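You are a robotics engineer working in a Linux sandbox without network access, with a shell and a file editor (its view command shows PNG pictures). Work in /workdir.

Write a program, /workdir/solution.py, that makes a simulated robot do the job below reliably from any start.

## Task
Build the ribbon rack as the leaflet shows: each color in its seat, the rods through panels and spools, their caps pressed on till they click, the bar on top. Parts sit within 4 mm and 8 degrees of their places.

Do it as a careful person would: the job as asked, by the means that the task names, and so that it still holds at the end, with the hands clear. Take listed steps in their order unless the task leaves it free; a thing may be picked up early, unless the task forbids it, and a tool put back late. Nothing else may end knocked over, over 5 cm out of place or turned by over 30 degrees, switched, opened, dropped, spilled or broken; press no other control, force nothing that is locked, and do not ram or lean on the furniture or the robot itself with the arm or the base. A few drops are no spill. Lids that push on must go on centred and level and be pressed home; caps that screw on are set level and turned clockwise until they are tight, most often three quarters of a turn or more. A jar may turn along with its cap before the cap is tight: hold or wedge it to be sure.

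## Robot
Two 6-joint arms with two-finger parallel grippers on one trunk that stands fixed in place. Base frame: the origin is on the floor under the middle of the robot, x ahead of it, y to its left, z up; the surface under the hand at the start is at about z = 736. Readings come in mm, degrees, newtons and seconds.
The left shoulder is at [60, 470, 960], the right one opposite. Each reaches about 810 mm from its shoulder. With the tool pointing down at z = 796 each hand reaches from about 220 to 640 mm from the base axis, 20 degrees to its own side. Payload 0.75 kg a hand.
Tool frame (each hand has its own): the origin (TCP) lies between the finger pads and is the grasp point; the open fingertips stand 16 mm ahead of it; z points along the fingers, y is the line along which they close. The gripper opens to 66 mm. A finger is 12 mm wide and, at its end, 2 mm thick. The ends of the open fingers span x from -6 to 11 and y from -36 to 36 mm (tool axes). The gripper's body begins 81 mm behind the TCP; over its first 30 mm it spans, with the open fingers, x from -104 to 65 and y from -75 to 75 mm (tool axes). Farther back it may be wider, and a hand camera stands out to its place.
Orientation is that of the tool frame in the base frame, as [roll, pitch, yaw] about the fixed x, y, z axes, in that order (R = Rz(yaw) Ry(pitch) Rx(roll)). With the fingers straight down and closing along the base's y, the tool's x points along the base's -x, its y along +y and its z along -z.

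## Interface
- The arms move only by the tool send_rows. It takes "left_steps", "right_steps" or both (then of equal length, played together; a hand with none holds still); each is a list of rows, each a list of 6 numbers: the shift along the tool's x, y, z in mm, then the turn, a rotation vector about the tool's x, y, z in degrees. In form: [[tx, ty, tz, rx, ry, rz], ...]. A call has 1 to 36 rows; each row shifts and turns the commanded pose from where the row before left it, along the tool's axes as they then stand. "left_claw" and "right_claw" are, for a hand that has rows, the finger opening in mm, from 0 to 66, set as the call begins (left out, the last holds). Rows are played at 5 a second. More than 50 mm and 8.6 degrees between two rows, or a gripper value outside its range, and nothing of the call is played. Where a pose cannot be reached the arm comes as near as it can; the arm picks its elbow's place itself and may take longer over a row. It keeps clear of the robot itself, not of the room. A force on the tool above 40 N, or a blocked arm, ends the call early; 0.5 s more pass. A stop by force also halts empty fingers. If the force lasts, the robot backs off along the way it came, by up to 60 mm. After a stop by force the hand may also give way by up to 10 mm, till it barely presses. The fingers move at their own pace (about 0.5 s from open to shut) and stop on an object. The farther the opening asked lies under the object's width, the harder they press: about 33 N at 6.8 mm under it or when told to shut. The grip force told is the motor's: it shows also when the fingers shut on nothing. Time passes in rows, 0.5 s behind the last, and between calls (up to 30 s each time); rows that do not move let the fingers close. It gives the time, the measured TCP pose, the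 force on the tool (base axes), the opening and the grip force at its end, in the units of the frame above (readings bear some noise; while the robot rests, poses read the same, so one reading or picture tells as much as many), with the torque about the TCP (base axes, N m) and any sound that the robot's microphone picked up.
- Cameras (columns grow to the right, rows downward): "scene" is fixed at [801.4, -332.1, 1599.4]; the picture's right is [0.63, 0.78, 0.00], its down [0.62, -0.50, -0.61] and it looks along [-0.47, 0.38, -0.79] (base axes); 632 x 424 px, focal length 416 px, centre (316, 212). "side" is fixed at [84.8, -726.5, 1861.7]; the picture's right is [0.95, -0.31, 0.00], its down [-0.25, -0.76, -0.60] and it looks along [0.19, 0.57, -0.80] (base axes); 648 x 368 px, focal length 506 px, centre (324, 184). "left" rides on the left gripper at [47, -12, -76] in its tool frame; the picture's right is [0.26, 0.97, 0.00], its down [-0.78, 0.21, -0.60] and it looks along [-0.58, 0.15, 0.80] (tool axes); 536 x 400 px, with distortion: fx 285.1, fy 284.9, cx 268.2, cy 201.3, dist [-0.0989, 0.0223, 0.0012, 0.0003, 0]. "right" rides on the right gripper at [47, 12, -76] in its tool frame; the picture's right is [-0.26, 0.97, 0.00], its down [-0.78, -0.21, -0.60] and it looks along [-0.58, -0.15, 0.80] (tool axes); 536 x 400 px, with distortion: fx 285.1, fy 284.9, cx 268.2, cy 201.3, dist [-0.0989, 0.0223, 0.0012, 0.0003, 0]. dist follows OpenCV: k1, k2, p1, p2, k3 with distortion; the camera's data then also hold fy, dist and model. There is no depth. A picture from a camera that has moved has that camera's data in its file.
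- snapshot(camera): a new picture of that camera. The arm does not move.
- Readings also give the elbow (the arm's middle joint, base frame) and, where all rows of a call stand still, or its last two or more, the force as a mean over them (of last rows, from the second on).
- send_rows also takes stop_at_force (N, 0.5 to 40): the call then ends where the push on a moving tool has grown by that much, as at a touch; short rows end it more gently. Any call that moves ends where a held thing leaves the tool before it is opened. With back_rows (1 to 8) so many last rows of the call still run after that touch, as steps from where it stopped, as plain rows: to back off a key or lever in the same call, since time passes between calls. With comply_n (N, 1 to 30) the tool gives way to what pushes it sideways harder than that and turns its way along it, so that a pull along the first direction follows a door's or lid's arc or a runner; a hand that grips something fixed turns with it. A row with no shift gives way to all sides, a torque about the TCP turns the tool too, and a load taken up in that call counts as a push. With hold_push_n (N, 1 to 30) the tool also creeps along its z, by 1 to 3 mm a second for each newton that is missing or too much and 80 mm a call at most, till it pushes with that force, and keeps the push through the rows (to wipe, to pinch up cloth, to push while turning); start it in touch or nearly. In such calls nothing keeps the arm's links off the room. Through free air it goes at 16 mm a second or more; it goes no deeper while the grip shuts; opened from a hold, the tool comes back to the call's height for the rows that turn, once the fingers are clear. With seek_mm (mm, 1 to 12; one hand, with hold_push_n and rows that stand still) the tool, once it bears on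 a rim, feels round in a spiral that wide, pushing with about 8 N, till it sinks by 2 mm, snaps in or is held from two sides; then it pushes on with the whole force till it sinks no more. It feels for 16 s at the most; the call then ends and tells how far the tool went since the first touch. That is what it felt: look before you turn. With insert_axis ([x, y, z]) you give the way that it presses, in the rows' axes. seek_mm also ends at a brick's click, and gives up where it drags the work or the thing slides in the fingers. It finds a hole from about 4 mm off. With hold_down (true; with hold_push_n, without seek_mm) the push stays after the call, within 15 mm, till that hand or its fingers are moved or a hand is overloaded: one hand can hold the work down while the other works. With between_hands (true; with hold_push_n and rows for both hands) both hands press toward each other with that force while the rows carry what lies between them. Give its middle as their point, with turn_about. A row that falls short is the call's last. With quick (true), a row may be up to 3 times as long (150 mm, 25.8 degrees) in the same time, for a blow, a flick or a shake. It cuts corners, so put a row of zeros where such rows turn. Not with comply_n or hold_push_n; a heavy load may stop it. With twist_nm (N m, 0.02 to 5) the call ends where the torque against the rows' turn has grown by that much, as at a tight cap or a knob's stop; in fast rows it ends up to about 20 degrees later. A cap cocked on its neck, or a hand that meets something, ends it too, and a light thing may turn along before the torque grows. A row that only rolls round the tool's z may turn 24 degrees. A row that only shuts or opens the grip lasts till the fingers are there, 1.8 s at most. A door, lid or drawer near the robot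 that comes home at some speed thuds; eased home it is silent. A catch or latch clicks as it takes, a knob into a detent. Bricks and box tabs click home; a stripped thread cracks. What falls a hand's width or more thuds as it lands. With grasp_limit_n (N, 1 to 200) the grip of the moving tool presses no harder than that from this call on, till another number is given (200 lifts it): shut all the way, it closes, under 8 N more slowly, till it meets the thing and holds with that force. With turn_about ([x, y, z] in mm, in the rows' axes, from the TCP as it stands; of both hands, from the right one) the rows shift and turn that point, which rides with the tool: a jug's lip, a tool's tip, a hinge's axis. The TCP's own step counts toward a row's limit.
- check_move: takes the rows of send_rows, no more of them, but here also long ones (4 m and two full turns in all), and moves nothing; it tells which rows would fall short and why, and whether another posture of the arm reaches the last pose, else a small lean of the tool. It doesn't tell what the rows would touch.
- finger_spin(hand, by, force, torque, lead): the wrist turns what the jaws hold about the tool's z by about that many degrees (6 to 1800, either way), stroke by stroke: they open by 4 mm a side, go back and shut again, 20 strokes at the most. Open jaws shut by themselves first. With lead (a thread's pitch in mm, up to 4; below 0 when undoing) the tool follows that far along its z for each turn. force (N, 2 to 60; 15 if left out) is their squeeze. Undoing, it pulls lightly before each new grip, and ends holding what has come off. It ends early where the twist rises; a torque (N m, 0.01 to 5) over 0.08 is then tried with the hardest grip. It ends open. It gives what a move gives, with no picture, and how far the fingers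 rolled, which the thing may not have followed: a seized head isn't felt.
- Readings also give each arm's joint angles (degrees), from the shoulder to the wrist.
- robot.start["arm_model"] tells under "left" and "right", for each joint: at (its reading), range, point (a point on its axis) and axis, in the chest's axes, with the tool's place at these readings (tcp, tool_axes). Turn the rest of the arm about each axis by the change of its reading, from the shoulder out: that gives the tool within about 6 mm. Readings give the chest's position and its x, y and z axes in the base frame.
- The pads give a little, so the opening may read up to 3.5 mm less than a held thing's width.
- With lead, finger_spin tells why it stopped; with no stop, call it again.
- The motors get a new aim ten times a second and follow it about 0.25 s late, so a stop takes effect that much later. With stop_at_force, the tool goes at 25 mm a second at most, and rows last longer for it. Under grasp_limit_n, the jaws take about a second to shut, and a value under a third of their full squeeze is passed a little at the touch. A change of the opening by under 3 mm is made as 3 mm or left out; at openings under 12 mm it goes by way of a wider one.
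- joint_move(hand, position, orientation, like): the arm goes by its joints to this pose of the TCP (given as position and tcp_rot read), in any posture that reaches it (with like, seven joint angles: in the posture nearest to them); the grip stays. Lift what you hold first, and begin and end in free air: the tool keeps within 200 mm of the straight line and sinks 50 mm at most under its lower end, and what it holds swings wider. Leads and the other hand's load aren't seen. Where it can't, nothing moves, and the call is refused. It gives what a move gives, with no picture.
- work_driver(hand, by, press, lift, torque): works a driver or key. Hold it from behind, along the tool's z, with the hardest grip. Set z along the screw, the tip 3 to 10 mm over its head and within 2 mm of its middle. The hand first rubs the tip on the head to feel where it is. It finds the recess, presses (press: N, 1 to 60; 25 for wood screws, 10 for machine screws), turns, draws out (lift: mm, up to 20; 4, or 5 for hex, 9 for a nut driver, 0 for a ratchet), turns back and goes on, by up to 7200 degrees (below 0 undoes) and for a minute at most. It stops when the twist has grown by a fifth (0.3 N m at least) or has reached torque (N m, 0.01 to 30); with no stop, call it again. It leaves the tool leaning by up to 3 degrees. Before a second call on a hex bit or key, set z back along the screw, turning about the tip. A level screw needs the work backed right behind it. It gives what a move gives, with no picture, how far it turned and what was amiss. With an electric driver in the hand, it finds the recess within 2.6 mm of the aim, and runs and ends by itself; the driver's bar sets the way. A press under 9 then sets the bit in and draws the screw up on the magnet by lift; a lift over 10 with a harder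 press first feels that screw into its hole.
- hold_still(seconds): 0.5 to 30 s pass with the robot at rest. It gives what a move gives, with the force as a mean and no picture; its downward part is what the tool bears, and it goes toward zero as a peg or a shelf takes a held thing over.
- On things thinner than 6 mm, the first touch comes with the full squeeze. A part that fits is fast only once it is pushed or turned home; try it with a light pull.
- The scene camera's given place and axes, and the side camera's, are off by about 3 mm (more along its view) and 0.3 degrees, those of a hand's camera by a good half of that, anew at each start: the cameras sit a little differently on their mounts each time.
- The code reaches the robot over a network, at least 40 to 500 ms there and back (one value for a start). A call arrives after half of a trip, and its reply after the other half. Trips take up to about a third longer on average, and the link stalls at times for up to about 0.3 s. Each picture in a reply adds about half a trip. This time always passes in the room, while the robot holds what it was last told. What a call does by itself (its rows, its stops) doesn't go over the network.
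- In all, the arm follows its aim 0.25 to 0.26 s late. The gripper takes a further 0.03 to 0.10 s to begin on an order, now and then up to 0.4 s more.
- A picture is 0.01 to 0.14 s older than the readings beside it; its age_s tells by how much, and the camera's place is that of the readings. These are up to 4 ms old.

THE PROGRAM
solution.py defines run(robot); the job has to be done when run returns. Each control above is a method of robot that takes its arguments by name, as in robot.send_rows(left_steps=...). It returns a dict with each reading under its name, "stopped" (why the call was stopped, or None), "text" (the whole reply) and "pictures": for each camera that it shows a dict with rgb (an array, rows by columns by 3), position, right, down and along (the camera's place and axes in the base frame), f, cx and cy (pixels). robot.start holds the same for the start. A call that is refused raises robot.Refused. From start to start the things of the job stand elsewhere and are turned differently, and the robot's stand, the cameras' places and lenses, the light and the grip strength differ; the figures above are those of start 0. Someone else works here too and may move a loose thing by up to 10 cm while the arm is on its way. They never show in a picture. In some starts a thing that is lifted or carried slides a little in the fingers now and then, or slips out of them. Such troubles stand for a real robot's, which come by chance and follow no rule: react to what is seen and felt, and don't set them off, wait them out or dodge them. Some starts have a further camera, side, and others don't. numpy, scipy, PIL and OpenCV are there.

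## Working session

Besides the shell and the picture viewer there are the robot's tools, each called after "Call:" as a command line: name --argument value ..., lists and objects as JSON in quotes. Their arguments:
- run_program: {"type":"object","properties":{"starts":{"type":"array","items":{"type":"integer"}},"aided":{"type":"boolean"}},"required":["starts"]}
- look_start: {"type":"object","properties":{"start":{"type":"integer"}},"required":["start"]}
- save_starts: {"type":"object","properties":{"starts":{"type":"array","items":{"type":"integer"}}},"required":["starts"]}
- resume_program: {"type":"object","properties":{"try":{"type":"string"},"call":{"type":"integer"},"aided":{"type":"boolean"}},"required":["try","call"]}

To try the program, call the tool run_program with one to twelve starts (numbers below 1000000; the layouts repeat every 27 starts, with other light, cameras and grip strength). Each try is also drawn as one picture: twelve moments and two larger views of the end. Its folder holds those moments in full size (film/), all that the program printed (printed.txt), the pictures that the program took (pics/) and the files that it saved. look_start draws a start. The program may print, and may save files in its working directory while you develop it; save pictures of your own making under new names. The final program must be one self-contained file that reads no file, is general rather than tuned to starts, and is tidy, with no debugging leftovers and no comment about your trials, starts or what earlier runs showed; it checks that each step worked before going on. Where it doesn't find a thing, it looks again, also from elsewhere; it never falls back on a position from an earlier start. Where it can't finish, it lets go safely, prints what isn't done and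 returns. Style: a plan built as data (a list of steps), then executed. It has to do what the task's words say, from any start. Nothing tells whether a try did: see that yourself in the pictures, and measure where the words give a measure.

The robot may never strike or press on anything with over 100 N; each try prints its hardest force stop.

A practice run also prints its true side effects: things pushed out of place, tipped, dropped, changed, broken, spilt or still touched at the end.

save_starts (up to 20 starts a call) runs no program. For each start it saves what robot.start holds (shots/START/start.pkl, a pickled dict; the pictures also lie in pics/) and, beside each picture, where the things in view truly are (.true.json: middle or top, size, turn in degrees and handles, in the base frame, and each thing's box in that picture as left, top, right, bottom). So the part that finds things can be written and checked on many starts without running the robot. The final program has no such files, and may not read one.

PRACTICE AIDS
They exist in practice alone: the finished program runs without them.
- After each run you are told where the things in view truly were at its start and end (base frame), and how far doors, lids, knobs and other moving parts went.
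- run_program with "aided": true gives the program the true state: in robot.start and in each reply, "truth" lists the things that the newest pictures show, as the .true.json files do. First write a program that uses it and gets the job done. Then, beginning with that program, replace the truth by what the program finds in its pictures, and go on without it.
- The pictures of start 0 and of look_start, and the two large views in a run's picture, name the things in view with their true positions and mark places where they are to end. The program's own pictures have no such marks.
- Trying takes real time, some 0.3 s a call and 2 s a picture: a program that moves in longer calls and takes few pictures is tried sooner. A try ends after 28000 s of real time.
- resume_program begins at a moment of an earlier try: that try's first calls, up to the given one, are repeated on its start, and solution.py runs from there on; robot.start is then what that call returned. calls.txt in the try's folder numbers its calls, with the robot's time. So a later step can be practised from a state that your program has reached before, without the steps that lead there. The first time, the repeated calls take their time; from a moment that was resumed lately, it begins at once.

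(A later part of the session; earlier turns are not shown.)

```bash
cd /workdir; cat dev/src/85_build.py
```

```text
# ---------------------------------------------------------------------------------------------------
# The steps of the job

# Per kind of part: its points that enter a seat first, how truly they have to come (along the seat's axes),
# and whether the other hand has to watch.
Fitting = collections.namedtuple("Fitting", "points tolerance watched")
FITTING = dict(
    base=Fitting([(0, 0, 0)], (3, 3, 2), False),
    spool=Fitting([(0, -14, -18), (0, 14, -18)], (0.9, 1.5, 2), False),
    panel=Fitting([(0, -25, -TENON_LENGTH), (0, 25, -TENON_LENGTH)], (0.6, 0.65, 1.8), True),
    rod=Fitting([(ROD_LENGTH, 0, 0)], (2, 1, 1), False),
    cap=Fitting([(-8.5, 0, 0)], (2, 0.8, 0.8), False),
    bar=Fitting([(-PANEL_X, 0, 0), (PANEL_X, 0, 0)], (0.8, 0.6, 1.8), True))
PRESSES = (0, 4, 8, 12, 16, 20, 24, 28)  # N
IN_PLACE = play(3, 6)
ATTEMPTS = 8


def off_axis(name, pose, seat):
    """The angle by which a part is turned from the nearest of its symmetric poses in a seat."""
    turned = inverse(pose) @ seat.pose @ HANDLING[kind_of(name)].symmetries
    return Rotation.from_matrix(turned[:, :3, :3]).magnitude().min()


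def nudge(name, seat, attempt, distance, drift):
    """A small motion in the holder's axes for a part that has caught: a shift, or a tilt if it is far in."""
    aside = 0.35 * attempt ** 0.8 * turn(seat.way, 2.4 * attempt)[:3, 1] * FITTING[kind_of(name)].tolerance
    depth = seat.entry - distance
    if depth < 40:
        return shift(*aside - drift)
    pivot = shift(*seat.pose[:3, 3] - seat.way * depth / 4)
    return pivot @ from_step(np.r_[0, 0, 0, np.cross(3 * aside / depth, seat.way)]) @ inverse(pivot)


class Builder(Chooser):
    """Carries out the steps of the plan."""

    def __init__(self, robot):
        super().__init__(robot)
        self.fast = set()  # the caps that are pressed home

    def find_missing(self):
        """Looks for all things whose place is not known."""
        missing = [name for name in SEARCH_ORDER if name not in self.world.parent]
        if missing:
            self.search(missing, if_seen=[] if self.bareness.any() else ["printer"])
        if self.world.parent["base"] == "table" and self.world.pose("base")[1, 0] > 0:
            self.world.hand_over("base", "table", turn(Z, np.pi))

    def offset(self, name, seat):
        """How far a part is from a seat, in the holder's axes."""
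        return self.world.pose(name, seat.holder)[:3, 3] - seat.pose[:3, 3]

    def is_seated(self, name, seat):
        return (self.world.parent.get(name) == seat.holder and np.linalg.norm(self.offset(name, seat)) < IN_PLACE[0]
                and off_axis(name, self.world.local[name], seat) < IN_PLACE[3])

    def is_threaded(self, name, seat):
        """Whether a part that goes in from the side is at least partway in."""
        offset = self.offset(name, seat)
        return not seat.way[2] and offset @ seat.way < seat.entry and np.linalg.norm(np.cross(offset, seat.way)) < 6

    def grips(self, hand, name):
        return -5 < self.world.opening[hand] - HANDLING[kind_of(name)].width < 3

    def grasp(self, hand, name, aim):
        """Shuts the fingers on a part, with the tool at that pose on it."""
        world, handling = self.world, HANDLING[kind_of(name)]
        self.travel(hand, world.pose(name) @ aim @ shift(z=-HOVER))
        self.insist(self.look(hand, name), name, play(0, 0), play(4, 8))
        way = -(world.pose(name) @ aim)[:3, 2]
        self.approach(hand, world.pose(name) @ aim @ shift(z=-18), way, claw=handling.opening)
        self.look(hand, name)
        self.align(hand, world.pose(name) @ aim, way, np.eye(4), [(3, 0, 10)], (1.3, 1, 1.3))
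        self.set_claw(hand, 0)
        note("grasp", name, world.opening[hand], self.reply[f"{hand}_grip_force"])
        if not self.grips(hand, name):
            raise Trouble(f"the {name} is not between the fingers")

    def take(self, name, seat, transfer):
        """Takes hold of a part, and lifts it unless it is threaded into its seat."""
        world, hand, holder = self.world, transfer.hand, self.world.parent[name]
        self.park(other(hand))
        self.grasp(hand, name, transfer.aim)
        tool, place, threaded = world.pose(hand), world.local[name], self.is_threaded(name, seat)
        world.put(name, hand, inverse(transfer.grip), free_play(name, play(1.5, 2.5)))
        world.jostle(holder, 1.5)
        try:
            if not threaded:
                self.slide(hand, shift(z=LIFT) @ tool, 1.5 * SLOW)
            self.look(hand, holder)
        except Trouble:  # the part sticks, or the holder has come along: set it down again
            self.slide(hand, tool, SLOW, touching=True)
            world.put(name, holder, place, free_play(name, play(2, 4)))
            raise
        note("in hand", step_between(inverse(transfer.grip), world.local[name]) / play(1, 1))

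    def pick(self, name, seat):
        """Sees to it that a hand holds the part, or its twin if that is easier to get. Tells where it is to go."""
        transfer = self.choose(name, seat)
        twin = name.replace("first", "second")
        if twin != name and self.world.parent[name] == self.world.parent.get(twin) != "base":
            rival = self.choose(twin, seat)
            if rival.cost < transfer.cost:
                self.world.swap(name, twin)
                transfer = rival
        note("choice", transfer.cost, transfer.hand, transfer.seat.holder, transfer.seat.pose[:3, 3], "lean", np.arccos(np.clip(-transfer.grip[2, 2], -1, 1)) / DEG)
        if np.isinf(transfer.cost):
            raise Trouble(f"the {name} is out of reach")
        if self.world.parent[name] not in HANDS:
            self.take(name, seat, transfer)
        return transfer

    def tool_at(self, name, transfer, distance, nudged=np.eye(4)):
        """The tool's pose that has the part so far before its seat."""
        return (self.world.pose(transfer.seat.holder) @ nudged @ shift(*distance * transfer.seat.way) @ transfer.goal
                @ self.world.pose(transfer.hand, name))

    def lead_in(self, name, transfer):
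        """Lines the held part up with its seat and moves it in. Where it catches, it comes again a little aside."""
        world, hand, seat, fitting = self.world, transfer.hand, transfer.seat, FITTING[kind_of(name)]
        tool_at, way = functools.partial(self.tool_at, name, transfer), self.way_of(seat)
        outside, unturned = tool_at(seat.entry + STAND_OFF), inverse(transfer.goal) @ seat.pose
        if not self.is_threaded(name, seat):
            self.travel(hand, shift(z=12) @ outside)
        watched = fitting.watched and self.watch(other(hand), world.pose(name)[:3, 3] - 20 * Z)

        def distance_seen():
            if watched:
                self.look(other(hand), seat.holder, name)
            sight = self.look(hand, seat.holder)
            if kind_of(name) == "rod" and self.offset(name, seat) @ seat.way > seat.entry + 15:
                self.fit_tilt(sight, name)
            if not self.grips(hand, name):
                raise Trouble(f"the {name} has slipped out of the fingers")
            if np.any(np.array(gap_between(world.pose(hand, name), transfer.grip)) > (7, 10 * DEG)):
                raise Trouble(f"the {name} has slid in the fingers")
            return self.offset(name, seat) @ seat.way

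        try:
            distance, drift = distance_seen(), np.zeros(3)
            for attempt in range(8):
                nudged = nudge(name, seat, attempt, distance, drift)
                if distance > seat.entry - min(12, seat.entry / 3):
                    self.approach(hand, tool_at(seat.entry + 8), way)
                    distance = distance_seen()
                    self.align(hand, tool_at(seat.entry + 2.5, nudged), way, world.local[name] @ unturned, *fitting[:2])
                for stage in [stage for stage in seat.stages if stage < min(distance, seat.entry)]:
                    self.slide(hand, tool_at(stage, nudged), SLOW if stage < 20 else 2 * SLOW, touching=True)
                    world.jostle(seat.holder, 1.5)
                    world.loosen(name, free_play(name, play(0.4, 0.3 if kind_of(name) == "rod" else 0.8)))
                    distance = distance_seen()
                    note(" stage", stage, self.offset(name, seat), step_between(seat.pose, world.pose(name, seat.holder) @ inverse(transfer.goal) @ seat.pose)[3:] / DEG)
                    if distance > stage + 3.5:
                        break
                    nudged = np.eye(4) if kind_of(name) == "rod" else nudged
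                else:
                    return
                miss = apply(world.pose(name, seat.holder) @ unturned - seat.pose, fitting.points).mean(0)
                drift = 0.8 * drift + 0.5 * np.clip(miss - miss @ seat.way * seat.way, -1.5, 1.5)
                note("CAUGHT", name, distance, miss, drift)
                self.slide(hand, tool_at(distance + 8), touching=True)
            raise Trouble(f"the {name} does not go in")
        except Trouble:  # back along the way in, so that the hand is free to rise
            if self.grips(hand, name):
                length = max(0, (outside - world.pose(hand))[:3, 3] @ way)
                self.slide(hand, shift(*length * way) @ world.pose(hand), touching=True)
            raise

    def open_and_leave(self, hand):
        self.set_claw(hand, min(WIDE_OPEN, self.world.opening[hand] + LET_GO + 1))
        self.slide(hand, self.world.pose(hand) @ shift(z=-HOVER))
        self.set_claw(hand, WIDE_OPEN)

    def inspect(self, hand, name):
        """Looks where a part has come to rest."""
        world, holder = self.world, self.world.parent[name]
        threaded = kind_of(name) == "rod" and holder == "base"
        sight = self.look(hand, holder)
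        before = world.local[name]
        if threaded:
            self.insist(sight, name, play((3, 0.4, 0.4), 0.2), play((10, 0.6, 0.6), 0.3))
        else:
            self.insist(sight, name, play(1.2, 2), play(6, 12))
        note("seated", name, (world.local[name] - before)[:3, 3], gap_between(world.local[name], before)[1] / DEG, sight.edge_match(world, [name]), sight.colour_match(world, [name]))

    def let_go(self, name, transfer):
        self.world.put(name, transfer.seat.holder, transfer.goal, play(0, 0))
        self.world.jostle(transfer.seat.holder, 0.7)
        self.open_and_leave(transfer.hand)
        if name not in self.fast:
            self.inspect(transfer.hand, name)

    def squeeze(self, aims, forces, way):
        """Takes both hands from one aim (joint readings) to another while their push on each other changes evenly."""
        rows = {}
        for hand in HANDS:
            torques = np.outer(np.linspace(*forces, 6), self.torques(hand, self.world.joints[hand], -SIDE[hand] * way))
            start, *path = np.linspace(aims[0][hand], aims[1][hand], 6)
            rows[hand] = self.drives[hand].rows(start, path, torques)
        self.send(rows)

    def press_together(self, name, transfer, rod):
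        """Presses the cap in the right hand ever harder against the rod in the left, till it clicks."""
        world, way = self.world, self.way_of(transfer.seat)
        rod_home = shift(*way * np.clip(-self.offset(rod, SEATS[rod]) @ X, 0, 4)) @ world.pose("left")
        home = dict(left=world.readings_for("left", rod_home),
                    right=world.readings_for("right", self.tool_at(name, transfer, 0)))
        aims = [dict(world.joints), home]
        for forces in itertools.pairwise(PRESSES):
            self.squeeze(aims[-2:], forces, way)
            for hand in HANDS:
                note("squeeze", forces, hand, self.world.pose(hand, "base")[:3, 3], (home[hand] - self.world.joints[hand]) / DEG, self.reply[f"{hand}_ft_force"], self.world.opening[hand])
            aims.append({hand: aims[-1][hand] + 0.7 * (home[hand] - world.joints[hand]) for hand in HANDS})
            if self.clicked:
                self.fast.add(name)
                world.put(name, "base", transfer.goal, SEATED)
            if name in self.fast or not self.grips("right", name):
                break
        world.jostle("base", 3)
        self.squeeze([aims[-2], dict(world.joints)], (forces[1], 0), way)
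        for hand in HANDS:
            note("squeeze", 0, hand, self.world.pose(hand, "base")[:3, 3], (home[hand] - self.world.joints[hand]) / DEG, self.reply[f"{hand}_ft_force"], self.world.opening[hand])

    def make_handy(self, name):
        """Moves the base if the hands cannot work at both its ends; first the bar, if that makes room for it."""
        world, without_bar = self.world, self.imagined()
        present = self.awkwardness(world.local[name]) if world.parent[name] == "table" else np.inf
        if present < AWKWARD:
            return True
        without_bar.world.forget("bar")
        (cost, place), (least, wanted) = self.handy_place(), without_bar.handy_place()
        note("handy", present, cost, place and place.pose[:2, 3], least, wanted and wanted.pose[:2, 3])
        if least + STOPOVER_COST < cost or world.parent["bar"] in HANDS:
            aside = [stop for stop in self.stopovers("bar") if gap_between(wanted.pose, stop.pose)[0] > 220]
            if aside:
                name, cost, place = "bar", least, min(aside, key=lambda stop: self.choose("bar", stop).cost)
        if cost + STOPOVER_COST >= present:
            return True
        self.set_in(name, place)
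        world.forget(name)
        return False

    def set_in(self, name, seat):
        """Moves a part to its seat, or one stop nearer to it. True once it is seen there."""
        if self.is_seated(name, seat):
            cost, hand, aim, *_ = self.choose(name, seat)
            if np.isfinite(cost):
                self.travel(hand, self.world.pose(name) @ aim @ shift(z=-HOVER))
                self.inspect(hand, name)
        else:
            transfer = self.pick(name, seat)
            self.lead_in(name, transfer)
            self.let_go(name, transfer)
        return self.is_seated(name, seat)

    def press_on(self, name, seat, rod):
        """Like set_in, for a cap: the left hand holds the rod against the push. True once the cap is fast."""
        if name not in self.fast:
            pressed_before, transfer = self.is_seated(name, seat), self.pick(name, seat)
            if transfer.seat is seat:
                aims, costs = self.taking_costs("left", rod)
                if np.isinf(costs.min()):
                    raise Trouble(f"the {rod} is out of reach")
                self.grasp("left", rod, aims.reshape(-1, 4, 4)[np.argmin(costs + HANDLING["rod"].grip_costs)])
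                self.world.jostle("base", 1.5)
            self.clicked = False
            self.lead_in(name, transfer)
            if transfer.seat is seat:
                self.press_together(name, transfer, rod)
                self.open_and_leave("left")
            self.let_go(name, transfer)
            if pressed_before and self.is_seated(name, seat):  # it goes no farther: the click went unheard
                self.fast.add(name)
        return name in self.fast

    def stand_clear(self):
        """Lays down what the hands hold, and takes them out of the way."""
        for hand in HANDS:
            for name in self.world.things(hand):
                transfers = [self.choose(name, place) for place in self.stopovers(name)]
                for transfer in sorted(transfers, key=lambda transfer: transfer.cost)[:3]:
                    with contextlib.suppress(Trouble, self.robot.Refused):
                        if self.world.things(hand) and np.isfinite(transfer.cost):
                            self.lead_in(name, transfer)
                            self.let_go(name, transfer)
            with contextlib.suppress(Trouble, self.robot.Refused):
                self.park(hand)

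    def recover(self):
        """Gets both hands into free air, and notes what they no longer hold."""
        world = self.world
        world.waver()
        for hand in HANDS:
            for name in world.things(hand):
                if not self.grips(hand, name):
                    world.forget(name)
            with contextlib.suppress(Trouble, self.robot.Refused):
                if not world.things(hand):
                    self.open_and_leave(hand)

    def carry_out(self, action, name, *details):
        """Works at a step of the plan till it is done."""
        self.setbacks = 0
        for _ in range(ATTEMPTS):
            try:
                self.find_missing()
                if getattr(self, action)(name, *details):
                    return
            except (Trouble, self.robot.Refused) as trouble:
                print(f"Trouble with the {name}: {trouble}")
                note("TROUBLE", trouble)
                self.setbacks += 1
                self.recover()
        raise Trouble(f"the {name} is not in its place after {ATTEMPTS} attempts")
```

```bash
cd /workdir; cat dev/src/80_moves.py dev/src/90_plan.py dev/wrap.py
```

```text
# ---------------------------------------------------------------------------------------------------
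# Moving and looking

FAST, STEADY, SLOW = 32.0, 12.0, 4.0  # mm a row
HOVER, LIFT, STAND_OFF = 60.0, 45.0, 30.0  # before a part that is taken, over its holder, before its seat
RUN_UP, LEAST_RUN, WIDE_OPEN = 16.0, 0.4 * DEG, 66.0
WELL_MATCHED, EVIDENT, UNMATCHED, CLEARLY_BETTER = 0.75, 0.55, 0.22, 0.18
SLIDE, FAR_SLIDE = play((4, 0.5, 4), (3, 8, 3)), play((11, 0.3, 11), (1, 13, 1))  # between the fingers
LOOKOUTS = [(280, 200, 20, -12), (280, 280, -40, -12), (280, 360, 0, -12), (300, 450, 50, -5), (340, 200, -30, 0),
            (400, 330, -35, 0), (330, 560, 30, -12), (440, 380, -15, -10)]  # x, y outward, turn outward, lean
PARKING = (300, 440, 0, 0)
SEARCH_ORDER = ["stand", "second tray", "base", "cradle", "first tray", "bar",
                *(part for parts in PACKING.values() for part in parts)]
CONVINCING = collections.defaultdict(lambda: 0.35, stand=0.5, base=0.55, cradle=0.5, bar=0.42)
RESTING = collections.defaultdict(
    lambda: [np.eye(4)],
    spool=[shift(z=23), shift(z=11.1) @ turn(Y, 90 * DEG)],
    cap=[shift(z=11), shift(z=8.5) @ turn(Y, 90 * DEG), shift(z=8.5) @ turn(Y, -90 * DEG)],
    rod=[shift(z=11) @ turn(Y, 2.4 * DEG)],
    panel=[shift(z=TENON_LENGTH), shift(z=5) @ turn(Y, 90 * DEG)])


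def lookout(hand, x, y, yaw, lean):
    return shift(x, -SIDE[hand] * y, 1060) @ turn(Z, -SIDE[hand] * yaw * DEG) @ turn(Y, np.pi - lean * DEG)


def other(hand):
    return HANDS[hand == "left"]


class Mover(Body):
    """Brings hands, and what they hold, to where they are wanted, by sight."""

    def room(self, hand, tools, balls, without=()):
        """How far spheres that ride on the tool stay from everything else, for each tool pose."""
        world = self.world
        obstacles = [(SHAPES[name], world.pose(name)) for name in world.things()
                     if not {hand, *without} & set(world.lineage(name))] + [(PLATFORM, np.eye(4))]
        if other(hand) not in without:
            obstacles += [(HAND_BULK, world.pose(other(hand))),
                          (FOREARM_BULK, link_frames(other(hand), world.joints[other(hand)])[0][2])]
        return clearance(tools, balls, obstacles, world.pose("table")[2, 3])

    def _line(self, hand, start, goal):
        step = step_between(start, goal)
        count = 1 + int(np.linalg.norm(step[:3]) / 10)
        return [np.clip(self.world.readings_for(hand, start @ from_step(step * share)),
                        JOINT_RANGE[0] - 4 * DEG, JOINT_RANGE[1] + 4 * DEG) for share in np.arange(1, count + 1) / count]

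    def slide(self, hand, goal, pace=STEADY, **how):
        """Moves the tool along a straight line."""
        self.follow(hand, self._line(hand, self.world.pose(hand), goal), pace, **how)

    def travel(self, hand, goal):
        """Swings the tool to a pose in free air, as high as it takes to pass over everything. Empty fingers open."""
        world, start = self.world, self.world.pose(hand)
        load = world.things(hand)
        balls = np.vstack([hand_balls(world.opening[hand] if load else WIDE_OPEN)]
                          + [part_balls(SHAPES[name], world.pose(name, hand)) for name in load])
        routes = []
        for height in world.pose("table")[2, 3] + np.arange(80 if load else 130, 330, 25):
            up, over = (shift(z=max(0, height - pose[2, 3])) @ pose for pose in (start, goal))
            rise, fall = self._line(hand, start, up), self._line(hand, over, over) + self._line(hand, over, goal)
            swing = list(np.linspace(rise[-1], fall[0], 24))
            tools = np.array([tool_pose(hand, world.true_joints(hand, joints)) for joints in swing])
            routes.append((self.room(hand, tools, balls).min(), rise + swing + fall))
            if routes[-1][0] > 22:
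                break
        self.regain_track(hand)
        for name in load:
            world.loosen(name, free_play(name, play(1, 1.5)))
        self.follow(hand, max(routes, key=lambda route: route[0])[1], FAST, None if load else WIDE_OPEN)

    def park(self, hand):
        if gap_between(self.world.pose(hand), lookout(hand, *PARKING))[0] > 50:
            self.travel(hand, lookout(hand, *PARKING))

    def approach(self, hand, goal, way, **how):
        """Comes to a tool pose from one side, by a run-up in which every joint turns and so takes up its friction."""
        end = self.world.readings_for(hand, goal)
        run = end - self.world.readings_for(hand, shift(*RUN_UP * way) @ goal)
        run = np.where(run < -LEAST_RUN / 5, -1, 1) * np.maximum(np.abs(run), LEAST_RUN)
        self.follow(hand, [end - run, end], STEADY, **how)

    def align(self, hand, goal, way, frame, points, tolerance):
        """Approaches a tool pose till some points, given in a frame that rides on the tool, are where it wants them."""
        blocked = 0
        for attempt in range(6):
            self.approach(hand, goal, way)
            miss = apply(inverse(goal @ frame) @ self.world.pose(hand) @ frame, points) - points
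            note("  align", np.abs(miss).max(0), miss.mean(0))
            if np.all(np.abs(miss) < np.multiply(tolerance, 1 + attempt / 5)):
                return
            blocked += np.abs(miss).max() > 4.5
            if blocked == 3:
                raise Trouble(f"something is in the {hand} hand's way")

    def insist(self, sight, name, small, large):
        """Fits a thing, allowing for a small motion or else for a large one. If neither will do, it is lost."""
        best = near = sight.tried_fit(self.world, name, free_play(name, small))
        if near.match < WELL_MATCHED and near.in_view > 0.1:
            unsure = self.world.copy()
            if name in PACKING:
                unsure.waver()
            far = sight.tried_fit(unsure, name, free_play(name, large))
            best = far if far.match > max(near.match, UNMATCHED) + CLEARLY_BETTER else near
        note("   pursue", name, np.array([near.match, best.match]), best.in_view, step_between(self.world.pose(name, sight.frame), best.world.pose(name, sight.frame)) / play(1, 1))
        if best.match > UNMATCHED:
            self.world.become(best.world)
        elif best.in_view > 0.2:
            self.world.forget(name)
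            raise Trouble(f"the {name} is not where it was")

    def fit_evident(self, sight, names):
        """Fits those of the things that stand on the table and that the picture shows beyond doubt."""
        for name in names:
            if self.world.parent[name] == "table":
                fit = sight.tried_fit(self.world, name, play(0, 0))
                if fit.match > EVIDENT and fit.in_view > min(0.7, self.world.doubt(name, sight.frame) / 30):
                    self.world.become(fit.world)

    def fit_held(self, sight, name):
        """Fits a held part. The worse it matches, the farther it is sought along the fingers' faces."""
        pads = self.world.pose(self.world.parent[name], name) @ shift(z=10)
        best = near = sight.tried_fit(self.world, name, play(0.15, 0.2), pads)
        for number, spread in enumerate([SLIDE, FAR_SLIDE] + [SLIDE] * 20):
            if best.match > (WELL_MATCHED if number < 2 else UNMATCHED + CLEARLY_BETTER) or near.in_view < 0.1:
                break
            far = sight.tried_fit(self.world, name, spread, pads, sight.random.normal(0, FAR_SLIDE) * (number >= 2))
            if far.match > max(best.match, max(near.match, UNMATCHED) + CLEARLY_BETTER):
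                best = far
        note("   pursue", name, np.array([near.match, best.match, number]), best.in_view, step_between(self.world.pose(name, sight.frame), best.world.pose(name, sight.frame)) / play(1, 1))
        if best.match > UNMATCHED:
            self.world.become(best.world)

    def fit_tilt(self, sight, name):
        """Fits a held part anew, from many tilts about the line along which the fingers close."""
        pads, angles = self.world.pose(self.world.parent[name], name) @ shift(z=10), np.linspace(-12, 12, 21)
        fits = [sight.tried_fit(self.world, name, play(0.7, 0.7), pads, play(0, angle * Y)) for angle in angles]
        best = np.argmax([fit.match for fit in fits] - 0.004 * np.abs(angles))
        note("   tilt", np.array([fit.match for fit in fits]), step_between(self.world.local[name], fits[best].world.local[name]) / play(1, 1))
        self.world.become(fits[best].world)

    def look(self, hand, *focus):
        """Corrects the world by a hand's picture: first what the hand holds, then the focus, then the rest."""
        sight, world = self.snapshot(hand), self.world
        main = dict.fromkeys(world.lineage(name)[-2] for name in (*world.things(hand), *focus) if name != "table")
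        for name in main:
            if world.parent[name] in HANDS:
                self.fit_held(sight, name)
            else:
                self.insist(sight, name, play(0, 0), play((8, 8, 0), (0, 0, 5)) if name in PACKING else play(8, 15))
        self.fit_evident(sight, [name for name in world.things() if name not in main])
        return sight

    def watch(self, hand, point):
        """Brings an empty hand to where its camera has a good view of a point. False if there is no such place."""
        views = np.array(list(itertools.product(range(-60, 61, 15), range(5, 56, 10), range(130, 260, 30))))
        tools = np.array([shift(*point) @ turn(Z, (90 * SIDE[hand] + side) * DEG) @ turn(Y, np.pi - lean * DEG)
                          @ shift(0.35 * distance, 0, -distance) for side, lean, distance in views])
        costs = strain(hand, tools) + np.sum(((views - (0, 35, 130)) / (50, 30, 100)) ** 2, 1)
        costs[self.room(hand, tools, hand_balls(WIDE_OPEN)) < 35] = np.inf
        note("watch", views[costs.argmin()], costs.min())
        if np.isfinite(costs.min()):
            self.travel(hand, tools[costs.argmin()])
        return np.isfinite(costs.min())

    def search(self, names, if_seen=()):
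        """Finds things on the table, looking from one lookout after the other."""
        world = self.world
        for number, place in enumerate(LOOKOUTS):
            for hand in HANDS:
                self.travel(hand, lookout(hand, *place))
            sights = [self.snapshot(camera) for camera in reversed(self.cameras)]
            for sight in sights:
                self.fit_evident(sight, world.things())
            for name in (name for name in (*names, *if_seen) if not world.lineage(name)):
                homes = [(holder, parts[name]) for holder, parts in PACKING.items() if name in parts]
                homes += [("base", SEATS[name].pose)] if name in SEATS and name in world.local else []
                guesses = [(sight.judge(guess, name), guess, sight) for sight in sights
                           for guess in sight.guesses(world, name, RESTING[kind_of(name)], homes)]
                quality, guess, source = max(guesses, key=lambda guess: guess[0], default=(0, None, None))
                note("search", name, number, np.round(sorted(g[0] for g in guesses)[::-1][:6], 2), source and source.frame)
                if quality > CONVINCING[kind_of(name)] * min(1, 1.2 - number / 12):
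                    world.become(guess)
                    self.bareness[spots_under(name, world.pose(name, "table")) & (name in PACKING)] = np.inf
                    for sight in sights:
                        if sight is not source:
                            self.fit_evident(sight, [name])
            self.bareness += sum(sight.bareness(world) for sight in sights[-len(HANDS):])
            if all(world.lineage(name) for name in names) and (number >= 2 or not if_seen):
                return
        raise Trouble("cannot find the " + ", ".join(name for name in names if not world.lineage(name)))


# ---------------------------------------------------------------------------------------------------
# The plan, in the leaflet's order. In the base, x runs to the right and y to the back.

def spool_row(y, *colours):
    return [("set_in", f"{colour} spool", Seat(shift((number - 2) * SEAT_PITCH, y, AXIS_Z), Z, DIVIDER_HEIGHT))
            for number, colour in enumerate(colours)]


def panel_seat(x):
    return Seat(shift(x, 0, PANEL_Z), Z, TENON_LENGTH, (9, -0.5))


def rod_seat(y):
    return Seat(shift(-PANEL_X - 5, y, AXIS_Z), -X, ROD_LENGTH, (155, 110, 65, 28, 8, -0.5), hands=["left"])


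def cap_seat(y):
    return Seat(shift(CAP_X, y, AXIS_Z), X, CAP_BORE, (1,), hands=["right"])


PLAN = [
    ("make_handy", "base"),
    *spool_row(ROW_Y, "purple", "pink", "teal", "brown", "black"),
    *spool_row(-ROW_Y, "red", "orange", "yellow", "green", "blue"),
    ("set_in", "first panel", panel_seat(-PANEL_X)),
    ("set_in", "second panel", panel_seat(PANEL_X)),
    ("set_in", "first rod", rod_seat(ROW_Y)),
    ("set_in", "second rod", rod_seat(-ROW_Y)),
    ("press_on", "first cap", cap_seat(ROW_Y), "first rod"),
    ("press_on", "second cap", cap_seat(-ROW_Y), "second rod"),
    ("set_in", "bar", Seat(shift(z=PANEL_Z + NOTCH_Z - BAR_NOTCH), Z, PANEL_TOP - NOTCH_Z + BAR_NOTCH, (8, -0.5)))]
SEATS = {name: details[0] for _, name, *details in PLAN if details}


def run(robot):
    builder = Builder(robot)
    for number, step in enumerate(PLAN):
        try:
            builder.carry_out(*step)
        except Trouble as trouble:
            print(f"Giving up: {trouble}. Not in place: " + ", ".join(name for _, name, *_ in PLAN[number:]))
            break
    else:
        print("The rack is built.")
    builder.stand_clear()


# ======================= development wrapper =======================
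import pickle, time, os, json, traceback, zlib
np.set_printoptions(precision=2, suppress=True, linewidth=220)
class _Proxy:
    def __init__(s, robot): s.r = robot; s.n = 0; s.start = robot.start; s.Refused = robot.Refused; s.truth = robot.start.get('truth')
    def __getattr__(s, k):
        f = getattr(s.r, k)
        def g(**a):
            s.n += 1; out = f(**a)
            if out.get('truth'): s.truth = out['truth']
            if k == 'snapshot': s.pic = out['pictures'][a['camera']]
            else:
                extra = {x: out[x] for x in out if 'sound' in x or 'heard' in x}
                if out['stopped'] or extra or 'reach' in out['text']: note('REPLY', out['stopped'], extra, [l for l in out['text'].split('\n') if not l.startswith(('left', 'right', 'chest', 't:', 'truth'))])
            return out
        return g
_LOG = open('log.txt', 'w'); _P = [None]; _T0 = time.time()
def note(*a):
    f = lambda x: ('%.2f' % x) if isinstance(x, (float, np.floating)) else '(' + ' '.join(map(f, x)) + ')' if isinstance(x, tuple) else str(x)
    print('[%d]' % (_P[0].n if _P[0] else 0), *map(f, a), file=_LOG, flush=True)
_snap = Body.snapshot
def _snapshot(self, camera):
    s = _snap(self, camera); os.makedirs('looks', exist_ok=True)
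    d = dict(self.robot.pic); d['rgb'] = cv2.imencode('.png', np.asarray(d['rgb']))[1]
    open('looks/%04d.pkl' % self.robot.n, 'wb').write(zlib.compress(pickle.dumps((camera, d, vars(self.world), self.robot.truth)), 1))
    return s
Body.snapshot = _snapshot
_follow = Body.follow
def _f(self, hand, waypoints, pace, *a, **k):
    for n in self.world.things(hand):
        if pace == FAST and n in DROPS:
            path = paced(hand, [self.world.joints[hand], *waypoints], 3); _follow(self, hand, list(path[:2 + int(len(path) * DROPS.pop(n) * (0.6 + 0.8 * (self.reply['t'] * 1.37 % 1)))]), pace)
            note('DROP', n, self.world.pose(n)[:3, 3]); self.set_claw(hand, self.world.opening[hand] + 8); self.set_claw(hand, 0); raise Trouble('dropped for a test')
    q0 = self.world.joints[hand]; r = _follow(self, hand, waypoints, pace, *a, **k); q = self.world.joints[hand]
    note('  mv', hand[0], self.world.pose(hand)[:3, 3].round(1), 'dq', (waypoints[-1] - q0) / DEG, 'short', (waypoints[-1] - q) / DEG, 'F', self.reply[hand + '_ft_force'], 'w', self.world.opening[hand])
    return r
Body.follow = _f
def run(robot):
    P = _P[0] = _Proxy(robot); first = 0
    if RESUME:
        first, P.n, w, d, rest = pickle.load(open(RESUME, 'rb'))
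        b = Builder.__new__(Builder); vars(b).update(rest); b.robot = P; b.world = World(); vars(b.world).update(w); b.drives = {}
        for h in HANDS: b.drives[h] = Drive.__new__(Drive); vars(b.drives[h]).update(d[h])
        b._read(robot.start)
    else: b = Builder(P)
    i = -1
    try:
        for i, (action, *details) in enumerate(PLAN):
            if i < first or i in SKIP: continue
            pickle.dump((i, P.n, vars(b.world), {h: vars(b.drives[h]) for h in HANDS}, {k: v for k, v in vars(b).items() if k not in ('robot', 'world', 'drives', 'reply')}), open('ck%02d.pkl' % i, 'wb'))
            if i > LAST: break
            note('STEP', i, action, details[:1], 'real %.0f' % (time.time() - _T0), 't', b.reply['t'])
            try: b.carry_out(action, *details)
            except Trouble as e:
                if not GO_ON: raise
                note('FAILED', e); print('FAILED', e); b.world.put(details[0], 'table', shift(0, 2000), SEATED)
        else:
            pickle.dump((i + 1, P.n, vars(b.world), {h: vars(b.drives[h]) for h in HANDS}, {k: v for k, v in vars(b).items() if k not in ('robot', 'world', 'drives', 'reply')}), open('ck%02d.pkl' % (i + 1), 'wb'))
    except Exception:
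        note(traceback.format_exc()); print('step', i, traceback.format_exc().strip().split('\n')[-1][:200])
    if LAST > 50:
        try: b.stand_clear()
        except Exception: note(traceback.format_exc()); print('stand_clear failed')
    note('END real %.0f' % (time.time() - _T0))
```

```bash
cd /workdir; cat dev/src/72_reach.py dev/src/75_body.py; ls runs/028_start33; grep -n "STEP" runs/028_start33/log.txt | tail -3
```

```text
# ---------------------------------------------------------------------------------------------------
# What a hand can reach, and how

JOINT_RANGE = np.array([[-120, -60, 22, -165, 9, -166], [120, 66, 170, 165, 120, 166]]) * DEG
EASY_MARGIN = np.array([10, 8, 38, 40, 22, 25]) * DEG
PLATFORM = Shape([box((-200, 185), (-620, 620), (865, 915), "bulk")])
HAND_BULK = Shape([box((-14, 16), (-35, 35), (-20, 16), "bulk"), box((-32, 33), (-55, 55), (-72, -20), "bulk"),
                   box((-104, 65), (-75, 75), (-135, -72), "bulk"), box((-45, 40), (-40, 40), (-240, -135), "bulk")])
FOREARM_BULK = Shape([box((-40, 40), (-40, 40), (-40, 300), "bulk")])


def hand_balls(opening):
    """Spheres (x, y, z, radius) round the gripper, in the tool's axes; roomier away from the fingertips."""
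    finger = [(0, 0.5, 16, 0), (9, 0.5, 16, 0), (-2, 5, 3, 4), (9, 5, 3, 4), (-5, 10, -12, 7), (8, 10, -12, 7),
              (-11, 13, -27, 11), (12, 13, -27, 11), (-21, 15, -42, 14), (21, 15, -42, 14), (0, 18, -60, 26)]
    return np.array([(x, side * (opening / 2 + y), z, radius) for x, y, z, radius in finger for side in (-1, 1)]
                    + [(x, y, -85, 22) for x in (-10, 12) for y in (-62, -31, 0, 31, 62)]
                    + [(-12, 0, -120, 45), (-5, 0, -160, 48), (0, 0, -200, 55), (-78, 0, -108, 46), (50, 0, -82, 28)])


def part_balls(shape, pose):
    """Points (as spheres without radius) that fill the box round a shape."""
    axes = [np.linspace(low, high, 2 + int((high - low) / 22)) for low, high in zip(shape.corners.min(0),
                                                                                    shape.corners.max(0))]
    return np.insert(apply(pose, list(itertools.product(*axes))), 3, 0, axis=1)


def clearance(tools, balls, obstacles, floor):
    """For each tool pose, how far (40 mm at most) its spheres stay from the table and from (shape, pose) things."""
    middles = balls[:, :3] @ tools[:, :3, :3].transpose(0, 2, 1) + tools[:, None, :3, 3]
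    radii = np.broadcast_to(balls[:, 3], middles.shape[:2])
    gaps = np.minimum(middles[..., 2] - floor - radii, 40)
    for shape, pose in obstacles:
        local = apply(inverse(pose), middles)
        outside = np.maximum(0, np.maximum(shape.corners.min(0) - local, local - shape.corners.max(0)))
        rough = np.linalg.norm(outside, axis=-1)
        near = rough - radii < gaps
        if near.any():
            exact = np.min([(local[near] @ solid.normals.T - solid.offsets).max(1) for solid in shape.solids], 0)
            exact = np.where(rough[near] > 0, np.maximum(exact, rough[near]), exact)
            gaps[near] = np.minimum(gaps[near], exact - radii[near])
    return gaps.min(1)


def strain(hand, tools):
    """A cost for coming near the joints' limits, a stretched elbow or a straight wrist; infinite beyond."""
    joints = joints_for(hand, tools)
    margin = np.minimum(joints - JOINT_RANGE[0], JOINT_RANGE[1] - joints) / EASY_MARGIN
    return np.where(margin.min(-1) < 0, np.inf, 4 * np.sum(np.maximum(0, 1 - margin) ** 2, -1)
                    + 0.06 * joints[..., 5] ** 2 + 0.1 * joints[..., 3] ** 2)


def grips(points, leans, best_lean, depth, across=0):
    """Tool poses on a part, each with its cost. The fingertips reach by depth past one of the points.

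    The fingers close along y, turned about z by across. A positive lean lowers the camera's side.
    """
    choices = list(itertools.product(points, leans))
    return (np.array([shift(*point[:3]) @ turn(Z, across * DEG) @ turn(Y, np.pi - lean * DEG)
                      @ shift(-3, 0, depth - abs(lean) / 20 - 16) for point, lean in choices]),
            np.array([point[3] + ((lean - best_lean) / 55) ** 2 for point, lean in choices]))


SPINS = np.array([turn(X, angle * DEG) for angle in range(0, 360, 6)])
ENDS = np.array([np.eye(4), turn(Z, np.pi)])
ROLLS = np.array([shift(y=6 * np.sign(angle)) @ turn(X, -angle * DEG) @ shift(y=-6 * np.sign(angle) - angle / 8)
                  for angle in range(-32, 33, 8)])  # by which slanting fingers roll the bar as they shut on it

# Per kind of part: its width between the fingers, the opening to approach it with, its symmetries and grips.
Handling = collections.namedtuple("Handling", "width opening symmetries grips grip_costs")
HANDLING = dict(
    spool=Handling(45, 64, (SPINS[:, None] @ ENDS).reshape(-1, 4, 4), *grips([(0, 0, 0, 0)], range(-54, 51, 8), -10, 8.5)),
    panel=Handling(10, 28, ENDS, *grips([(0, 0, 52, 0), (0, -26, 63, 0.5), (0, 26, 63, 0.5)],
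                                        range(-64, 65, 8), 0, 12, across=90)),
    rod=Handling(22, 40, SPINS, *grips([(-10, 0, 0, 0)], range(18, 55, 4), 34, 8.5)),
    cap=Handling(21.6, 31, SPINS, *grips([(1.5, 0, 0, 0)], range(-46, 55, 4), 34, 4, across=180)),
    base=Handling(40.6, 54, ENDS, *grips([(0, y, PLATE_TOP + 7.3, 0) for y in (-ROW_Y, ROW_Y)], range(-6, 7, 6), 0, 4.5)),
    bar=Handling(12, 30, ENDS, *grips([(x, 0, 11, (x / 55) ** 2) for x in (-80, -46, -23, 0, 23, 46, 80)],
                                      range(-64, 65, 8), 10, 5)))


def free_play(name, spread):
    """The spread without the turn about a round part's own axis, which neither shows nor matters."""
    return spread * (1, 1, 1, kind_of(name) not in ("spool", "rod", "cap"), 1, 1)


HELD_UP = 11.0  # how far short a hand never falls in free air
BASE_WEIGHT = 3.0  # the other parts are too light to matter


class Body:
    """The robot's arms and cameras, and the world that their readings keep up to date."""

    def __init__(self, robot):
        self.robot, self.world, self.clicked = robot, World(), False
        self.cameras = [camera for camera in CAMERAS if camera in robot.start["pictures"]]
        self.bareness = np.zeros(len(TABLE_SPOTS))  # above 0 where nothing unknown stands
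        self._read(robot.start)
        self.drives = {hand: Drive(hand, self.world.joints[hand]) for hand in HANDS}
        for camera in self.cameras:
            sight = Sight(camera, Picture(robot.start["pictures"][camera]))
            if camera in HANDS:
                mount = inverse(self.world.pose(camera)) @ sight.picture.told_pose
                self.world.put(sight.frame, camera, mount, play((1.8, 1.8, 2.6), 0.2))
                sight.fit(self.world, [camera])
            else:
                self.world.put(sight.frame, None, sight.picture.told_pose, play((3, 3, 6), 0.35))

    def _listen(self, reply):
        self.clicked |= any(sound in str(reply.get("heard")) for sound in ("snap", "click"))
        return reply

    def _read(self, reply):
        self.reply = self._listen(reply)
        for hand in HANDS:
            pose = shift(*reply[f"{hand}_position"])
            pose[:3, :3] = Rotation.from_euler("xyz", reply[f"{hand}_tcp_rot"], degrees=True).as_matrix()
            joints = np.delete(reply[f"{hand}_joint angles"], 2) * DEG
            slopes = (adjoint(inverse(pose)) @ joint_twists(hand, joints))[:3]
            joints += np.linalg.pinv(slopes) @ step_between(tool_pose(hand, joints), pose)[:3]
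            self.world.read_arm(hand, joints, reply[f"{hand}_gripper_width"])

    def snapshot(self, camera):
        return Sight(camera, Picture(self._listen(self.robot.snapshot(camera=camera))["pictures"][camera]))

    def send(self, rows, **claws):
        """Plays the rows of one hand or of both."""
        count = max(map(len, rows.values()))
        for first in range(0, count, MOST_ROWS):
            steps = {f"{hand}_steps": (own + [STILL] * (count - len(own)))[first:first + MOST_ROWS]
                     for hand, own in rows.items()}
            self._read(self.robot.send_rows(**steps, **{f"{hand}_claw": float(claws[hand]) for hand in claws}))
            if self.reply["stopped"] or "out of reach" in self.reply["text"]:
                for hand in rows:
                    self.drives[hand].lose_track(self.world.joints[hand])
                raise Trouble(f"a move was cut short: {self.reply['stopped'] or 'out of reach'}")

    def torques(self, hand, readings, force):
        """The joints' torques in N m by which the fingertips exert a force."""
        joints = self.world.true_joints(hand, readings)
        moment = np.cross(apply(tool_pose(hand, joints), 10 * Z), force)
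        return joint_twists(hand, joints).T @ np.r_[force, moment] / 1000

    def follow(self, hand, waypoints, pace, claw=None, touching=False):
        """Moves through joint readings."""
        drive, start = self.drives[hand], self.world.joints[hand]
        path, load = paced(hand, [start, *waypoints], pace), BASE_WEIGHT * Z * ("base" in self.world.things(hand))
        self.send({hand: drive.rows(start, path, [self.torques(hand, joints, load) for joints in (start, *path)])},
                  **({} if claw is None else {hand: claw}))
        began, aimed, ended = (tool_pose(hand, joints)[:3, 3]
                               for joints in (start, waypoints[-1], self.world.joints[hand]))
        if not touching and np.linalg.norm(aimed - ended) > HELD_UP:
            self.send({hand: drive.rows(self.world.joints[hand], [self.world.joints[hand]])})
            raise Trouble(f"something holds the {hand} hand up")
        if not touching or (np.linalg.norm(aimed - began) > 30 and (aimed - ended) @ unit(aimed - began) < 2):
            drive.learn(start, self.world.joints[hand])

    def set_claw(self, hand, opening):
        self.send({hand: [STILL] * 4}, **{hand: opening})

    def regain_track(self, hand):
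        """In free air: sets the commanded pose to a known one, from which rows can be reckoned."""
        drive = self.drives[hand]
        if not drive.exact:
            angles = Rotation.from_matrix(drive.command[:3, :3]).as_euler("xyz", degrees=True)
            with contextlib.suppress(self.robot.Refused):
                self._read(self.robot.joint_move(hand=hand, position=drive.command[:3, 3].tolist(),
                                                 orientation=angles.tolist(), like=self.reply[f"{hand}_joint angles"]))
                drive.exact = True


calls.txt
ck00.pkl
ck01.pkl
ck02.pkl
ck03.pkl
ck04.pkl
ck05.pkl
ck06.pkl
ck07.pkl
ck08.pkl
ck09.pkl
ck10.pkl
ck11.pkl
ck12.pkl
ck13.pkl
ck14.pkl
ck15.pkl
ck16.pkl
ck17.pkl
ck18.pkl
film
film.png
log.txt
looks
pics
printed.txt
solution.py
663:[407] STEP 15 press_on ['first cap'] real 1303 t 778.60
713:[441] STEP 16 press_on ['second cap'] real 1528 t 852.30
763:[475] STEP 17 set_in ['bar'] real 1773 t 923.40
```

```bash
cd /workdir; sed -n '763,$p' runs/028_start33/log.txt | cut -c1-230; cat dev/lk.py; cat dev/zm.py
```

```text
[475] STEP 17 set_in ['bar'] real 1773 t 923.40
[475] choice 0.18 left base [ 0.   0.  79.6] lean 8.00
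[476]   mv r [ 298.8 -438.2 1061.7] dq [-42.79 -59.93  24.57 -12.99  73.08  80.56] short [-0.21  0.24  0.16 -0.17 -0.3  -0.14] F [4.2, 1.2, 1.5] w 65.70
[477]   mv l [581.2 222.1 814.3] dq [  6.74  26.1  -53.47 -51.93  14.81  34.22] short [-0.    0.14 -0.32 -0.03  0.1   0.12] F [2.6, -0.4, 1.9] w 66.00
[478]    pursue bar [0.93 0.93] 0.73 [ 0.44  0.53  0.06  0.15 -0.09  0.09]
[478]    pursue bar [0.92 0.92] 0.72 [ 0.27  0.07 -0.26  0.04 -0.03 -0.03]
[479]   mv l [591.  216.3 774.5] dq [ 0.29  6.03 -3.4  -0.18 -2.62  0.49] short [-0.02 -0.19  0.72  0.45 -0.43 -0.11] F [-8.7, 5.2, 3.3] w 30.00
[480]    pursue bar [0.29 0.67] 0.75 [ 5.98 13.42 -0.86  0.05 -0.19  0.  ]
[481]   mv l [605.2 210.8 753.6] dq [-0.22  5.95 -7.85  0.55  1.92 -0.24] short [ 0.02 -0.09 -0.15  0.03  0.24 -0.04] F [-12.3, 6.0, 3.2] w 30.00
[481]   align [0.6  0.22 1.55] [ 0.6  -0.22  1.55]
[482]   mv l [605.8 211.5 756.5] dq [ 0.02 -0.13 -0.06  0.03  0.18 -0.08] short [ 0.05  0.13  0.01  0.24 -0.13  0.02] F [-11.5, 5.3, 3.1] w 30.00
[482]   align [0.85 0.88 1.29] [ 0.85  0.88 -1.29]
[483] grasp bar 11.20 33.50
[484]   mv l [606.8 210.  802.6] dq [ 0.   -4.23 -0.64 -0.14  4.87  0.27] short [ 0.01  0.01  0.08 -0.04 -0.18 -0.13] F [4.6, -2.2, -3.9] w 11.20
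[485]    pursue bar [0.59 0.59 2.  ] 0.43 [-0.07  0.29 -0.59  1.12  0.97  0.07]
[485] in hand [-0.07  0.28 -0.57  1.12  0.97  0.07]
[486]   mv l [467.8 132.1 895.9] dq [ 12.88 -20.79  19.88   3.79   5.67  21.91] short [ 0.22 -0.25  0.3  -0.2  -0.13  0.11] F [9.4, -6.5, -1.2] w 11.20
[486] watch [  0  45 160] 0.38
[487]   mv r [468.4 -21.4 924.4] dq [ 29.67  59.26 -40.02  46.77 -39.58 -84.25] short [ 0.1   0.04 -0.29  0.24  0.35 -0.35] F [-8.1, -5.1, 1.3] w 65.70
[488]    pursue base [0.7 0.7] 0.85 [-0.58  1.02 -1.5   0.19 -0.04 -0.21]
[488]    pursue bar [ 0.35  0.35 21.  ] 0.90 [-0.34  0.69 -0.21 -0.06 -0.55  0.08]
[489]    pursue bar [0.42 0.42 2.  ] 0.44 [-0.03 -0.03 -0.3  -0.46 -0.04 -0.22]
[489]    pursue base [0.82 0.82] 0.40 [-1.4   1.46  1.37  0.54  0.26  0.69]
[490]   mv l [466.3 131.3 862.4] dq [ 0.65  2.26  2.43 -1.19 -4.25  0.96] short [ 0.03  0.1  -0.1  -0.    0.23  0.16] F [1.7, -1.5, 3.0] w 11.20
[491]    pursue base [0.63 0.63] 0.76 [-0.02 -0.02 -0.01  0.   -0.04 -0.01]
[491]    pursue bar [ 0.38  0.38 21.  ] 0.82 [ 0.02 -0.16 -0.27  0.02  0.1  -0.03]
[492]    pursue bar [0.53 0.53 2.  ] 0.43 [ 0.   -0.05 -0.03 -0.03 -0.01  0.03]
[492]    pursue base [0.81 0.81] 0.38 [0.42 1.08 0.69 0.21 0.07 0.07]
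[493]   mv l [464.7 131.6 854.6] dq [-0.13  0.8  -0.32  0.2  -0.03 -0.05] short [-0.12  0.25 -0.67 -0.    0.42 -0.05] F [0.5, -0.1, 1.1] w 11.20
[493]   align [0.83 1.87 1.05] [-0.83 -1.83 -1.03]
[494]   mv l [465.6 131.  855.4] dq [-0.12  0.25 -0.66  0.    0.41 -0.05] short [-0.11  0.22 -0.46  0.01  0.43 -0.05] F [1.8, -0.5, 1.8] w 11.20
[494]   align [0.07 1.14 0.43] [ 0.07 -1.11 -0.25]
[495]   mv l [466.4 132.4 854.3] dq [-0.11  0.22 -0.46  0.01  0.43 -0.05] short [-0.03 -0.   -0.25  0.3   0.14 -0.35] F [1.4, -0.1, 2.2] w 11.20
[495]   align [1.18 0.36 1.67] [-1.18  0.07 -1.33]
[496]   mv l [467.2 132.4 855.1] dq [-0.04 -0.   -0.25  0.3   0.14 -0.36] short [ 0.15  0.08 -0.27 -0.1   0.29  0.34] F [0.8, -1.4, 1.8] w 11.20
[496]   align [0.75 0.97 0.7 ] [-0.75  0.81 -0.51]
[497]   mv l [466.1 130.8 854.4] dq [ 0.15  0.08 -0.27 -0.1   0.29  0.34] short [-0.16 -0.12 -0.01  0.2   0.07 -0.06] F [1.2, -0.6, 3.1] w 11.20
[497]   align [0.29 0.89 1.41] [ 0.29 -0.69 -1.2 ]
[498]   mv l [466.5 131.3 841.6] dq [-0.16  1.03  0.87  0.31 -1.95 -0.31] short [-0.06  0.07 -0.05  0.11  0.01 -0.21] F [-0.2, -0.8, 1.5] w 11.20
[499]    pursue base [0.6 0.6] 0.66 [ 0.2  -0.22  0.05  0.03  0.   -0.18]
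[499]    pursue bar [0.52 0.52 2.  ] 0.69 [ 0.04  0.51  0.3  -0.03  0.1   0.08]
[500]    pursue bar [0.58 0.58 2.  ] 0.42 [ 0.01 -0.11  0.11  0.07  0.03 -0.02]
[500]    pursue base [0.77 0.77] 0.35 [-0.33  0.01 -0.16 -0.01  0.04  0.15]
[500]  stage 8 [0.2  0.37 8.97] [0.22 0.1  0.24]
[501]   mv l [466.7 131.8 835.4] dq [-0.09  0.78  0.55  0.39 -1.23 -0.61] short [ 0.2   0.2   0.22 -0.42 -0.57 -0.11] F [-2.2, 1.6, 4.5] w 11.20
[502]    pursue base [0.6 0.6] 0.66 [ 0.12  0.14 -0.    0.01 -0.01 -0.01]
[502]    pursue bar [0.43 0.43 2.  ] 0.67 [-0.1   0.2   0.19 -0.04  0.03 -0.1 ]
[503]    pursue bar [0.58 0.58 2.  ] 0.52 [-0.35  0.02 -0.33 -0.38  0.32  1.04]
[503]    pursue base [0.75 0.75] 0.34 [-0.73  0.1  -0.07  0.03  0.06  0.06]
[503]  stage -0.50 [-0.34  0.16  2.46] [-0.79  0.17  1.28]
[505]   mv l [465.  142.2 895.9] dq [-0.72 -5.51 -2.16 -0.35  7.71  0.23] short [ 0.18  0.24 -0.24 -0.25 -0.2   0.43] F [-0.4, 0.1, -3.7] w 22.10
[507]    pursue base [0.8 0.8] 0.71 [-0.06 -0.14  0.02 -0.09  0.06 -0.04]
[507]    pursue bar [0.84 0.84] 0.72 [ 0.01 -0.63  0.03  0.56 -0.45  0.88]
[507] seated bar [ 0.01 -0.62  0.02] 1.12 (0.84 0.72) (0.26 0.22)
[508]   mv l [ 299.7  439.5 1062.9] dq [-29.4  -55.45  39.19  -6.36  21.52  44.08] short [-0.01 -0.    0.53 -0.07 -0.42  0.08] F [5.1, -1.6, 2.6] w 65.70
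[509]   mv r [ 300.6 -438.9 1059.7] dq [-29.78 -59.21  40.19 -46.66  39.42  83.99] short [-0.05 -0.06  0.01 -0.18  0.15  0.29] F [5.0, 0.8, 2.6] w 65.70
[509] END real 1906
"""lk.py run n1 n2 ... : overlay after refit (suffix p = prior)"""
from lib import *
import zlib,os
def rundir(r): return sorted(glob.glob(f'/workdir/runs/{r}*'))[0]
def load(r,n):
    c,d,wv,tr=pickle.loads(zlib.decompress(open(rundir(r)+'/looks/%04d.pkl'%n,'rb').read()))
    d['rgb']=cv2.imdecode(d['rgb'],1);w=World();vars(w).update(wv)
    if 'printer' not in w.slot: w.slot['printer']=np.arange(6)+len(w.covariance);w.covariance=np.pad(w.covariance,(0,6))
    return c,Sight(c,Picture(d)),w,tr
def numbers(r): return sorted(int(f[:4]) for f in os.listdir(rundir(r)+'/looks'))
def relook(c,S,w,focus='base'):
    b=Builder.__new__(Builder);b.world=w;b.snapshot=lambda c:S;b.look(c,focus);return b
if __name__=='__main__':
    r=sys.argv[1];N=numbers(r);ims=[];A=sys.argv[2:];sc=2 if len(A)==1 else 1.5 if len(A)<=2 else 1 if len(A)<=6 else .8
    for a in A:
        n=min(N,key=lambda k:abs(k-int(a.rstrip('pr'))));c,S,w,tr=load(r,n)
        if a[-1] not in 'pr': relook(c,S,w)
        im=draw(S,w,s=sc,names=[c if c in HANDS else 'left'] if a[-1]=='r' else None);cv2.putText(im,str(n),(5,20),0,.6,(255,255,0),2);ims.append(im)
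    montage(ims,'a',min(len(A),3 if len(A)<=6 else 4))
"""zm.py run thing n1 n2... : zoomed crop round a thing; top row raw, bottom row overlay of prior (p) or refit"""
from lk import *
r,name=sys.argv[1],sys.argv[2].replace('_',' ');A=sys.argv[3:];top=[];bot=[];N=numbers(r)
for a in A:
    n=min(N,key=lambda k:abs(k-int(a.rstrip('p'))));c,S,w,tr=load(r,n)
    if a[-1]!='p':
        try: relook(c,S,w)
        except Trouble as e: print(e)
    lo,hi=S._window(w,[name]);m=(lo+hi)/2;h=max(hi-lo)*float(os.environ.get("ZM",.5))+12;k=380/(2*h)
    if 'PT' in os.environ: m=S.picture.project(apply(w.pose(name,S.frame),[eval(os.environ['PT'])]))[0];h=float(os.environ.get('H',25));k=190/h
    M=np.array([[k,0,190-k*m[0]],[0,k,190-k*m[1]]]);im=cv2.warpAffine((255*(S.picture.rgb/255.)**.65).astype(np.uint8),M,(380,380),flags=cv2.INTER_CUBIC)
    cv2.putText(im,'%d %s'%(n,c),(5,20),0,.6,(255,255,0),2);top.append(im.copy())
    o,_,_=S._outline(w,w.things())
    for p,b in zip(o.pixels@M[:,:2].T+M[:,2],o.bold): cv2.circle(im,tuple(int(x) for x in p.round()),1,(255,0,255) if b else (255,255,0),-1)
    bot.append(im)
montage(top+bot,'a',len(A))
```

```bash
cd /workdir/dev; export OMP_NUM_THREADS=1 OPENBLAS_NUM_THREADS=1; python lk.py 028_start33 478r 480r 499r 502r 503r 507r; ls ../runs/028_start33/film; cat ../runs/028_start33/printed.txt | tail
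```

```text
00_0s.png
01_47s.png
02_75s.png
03_116s.png
04_176s.png
05_251s.png
06_311s.png
07_432s.png
08_597s.png
09_779s.png
10_866s.png
11_998s.png
```

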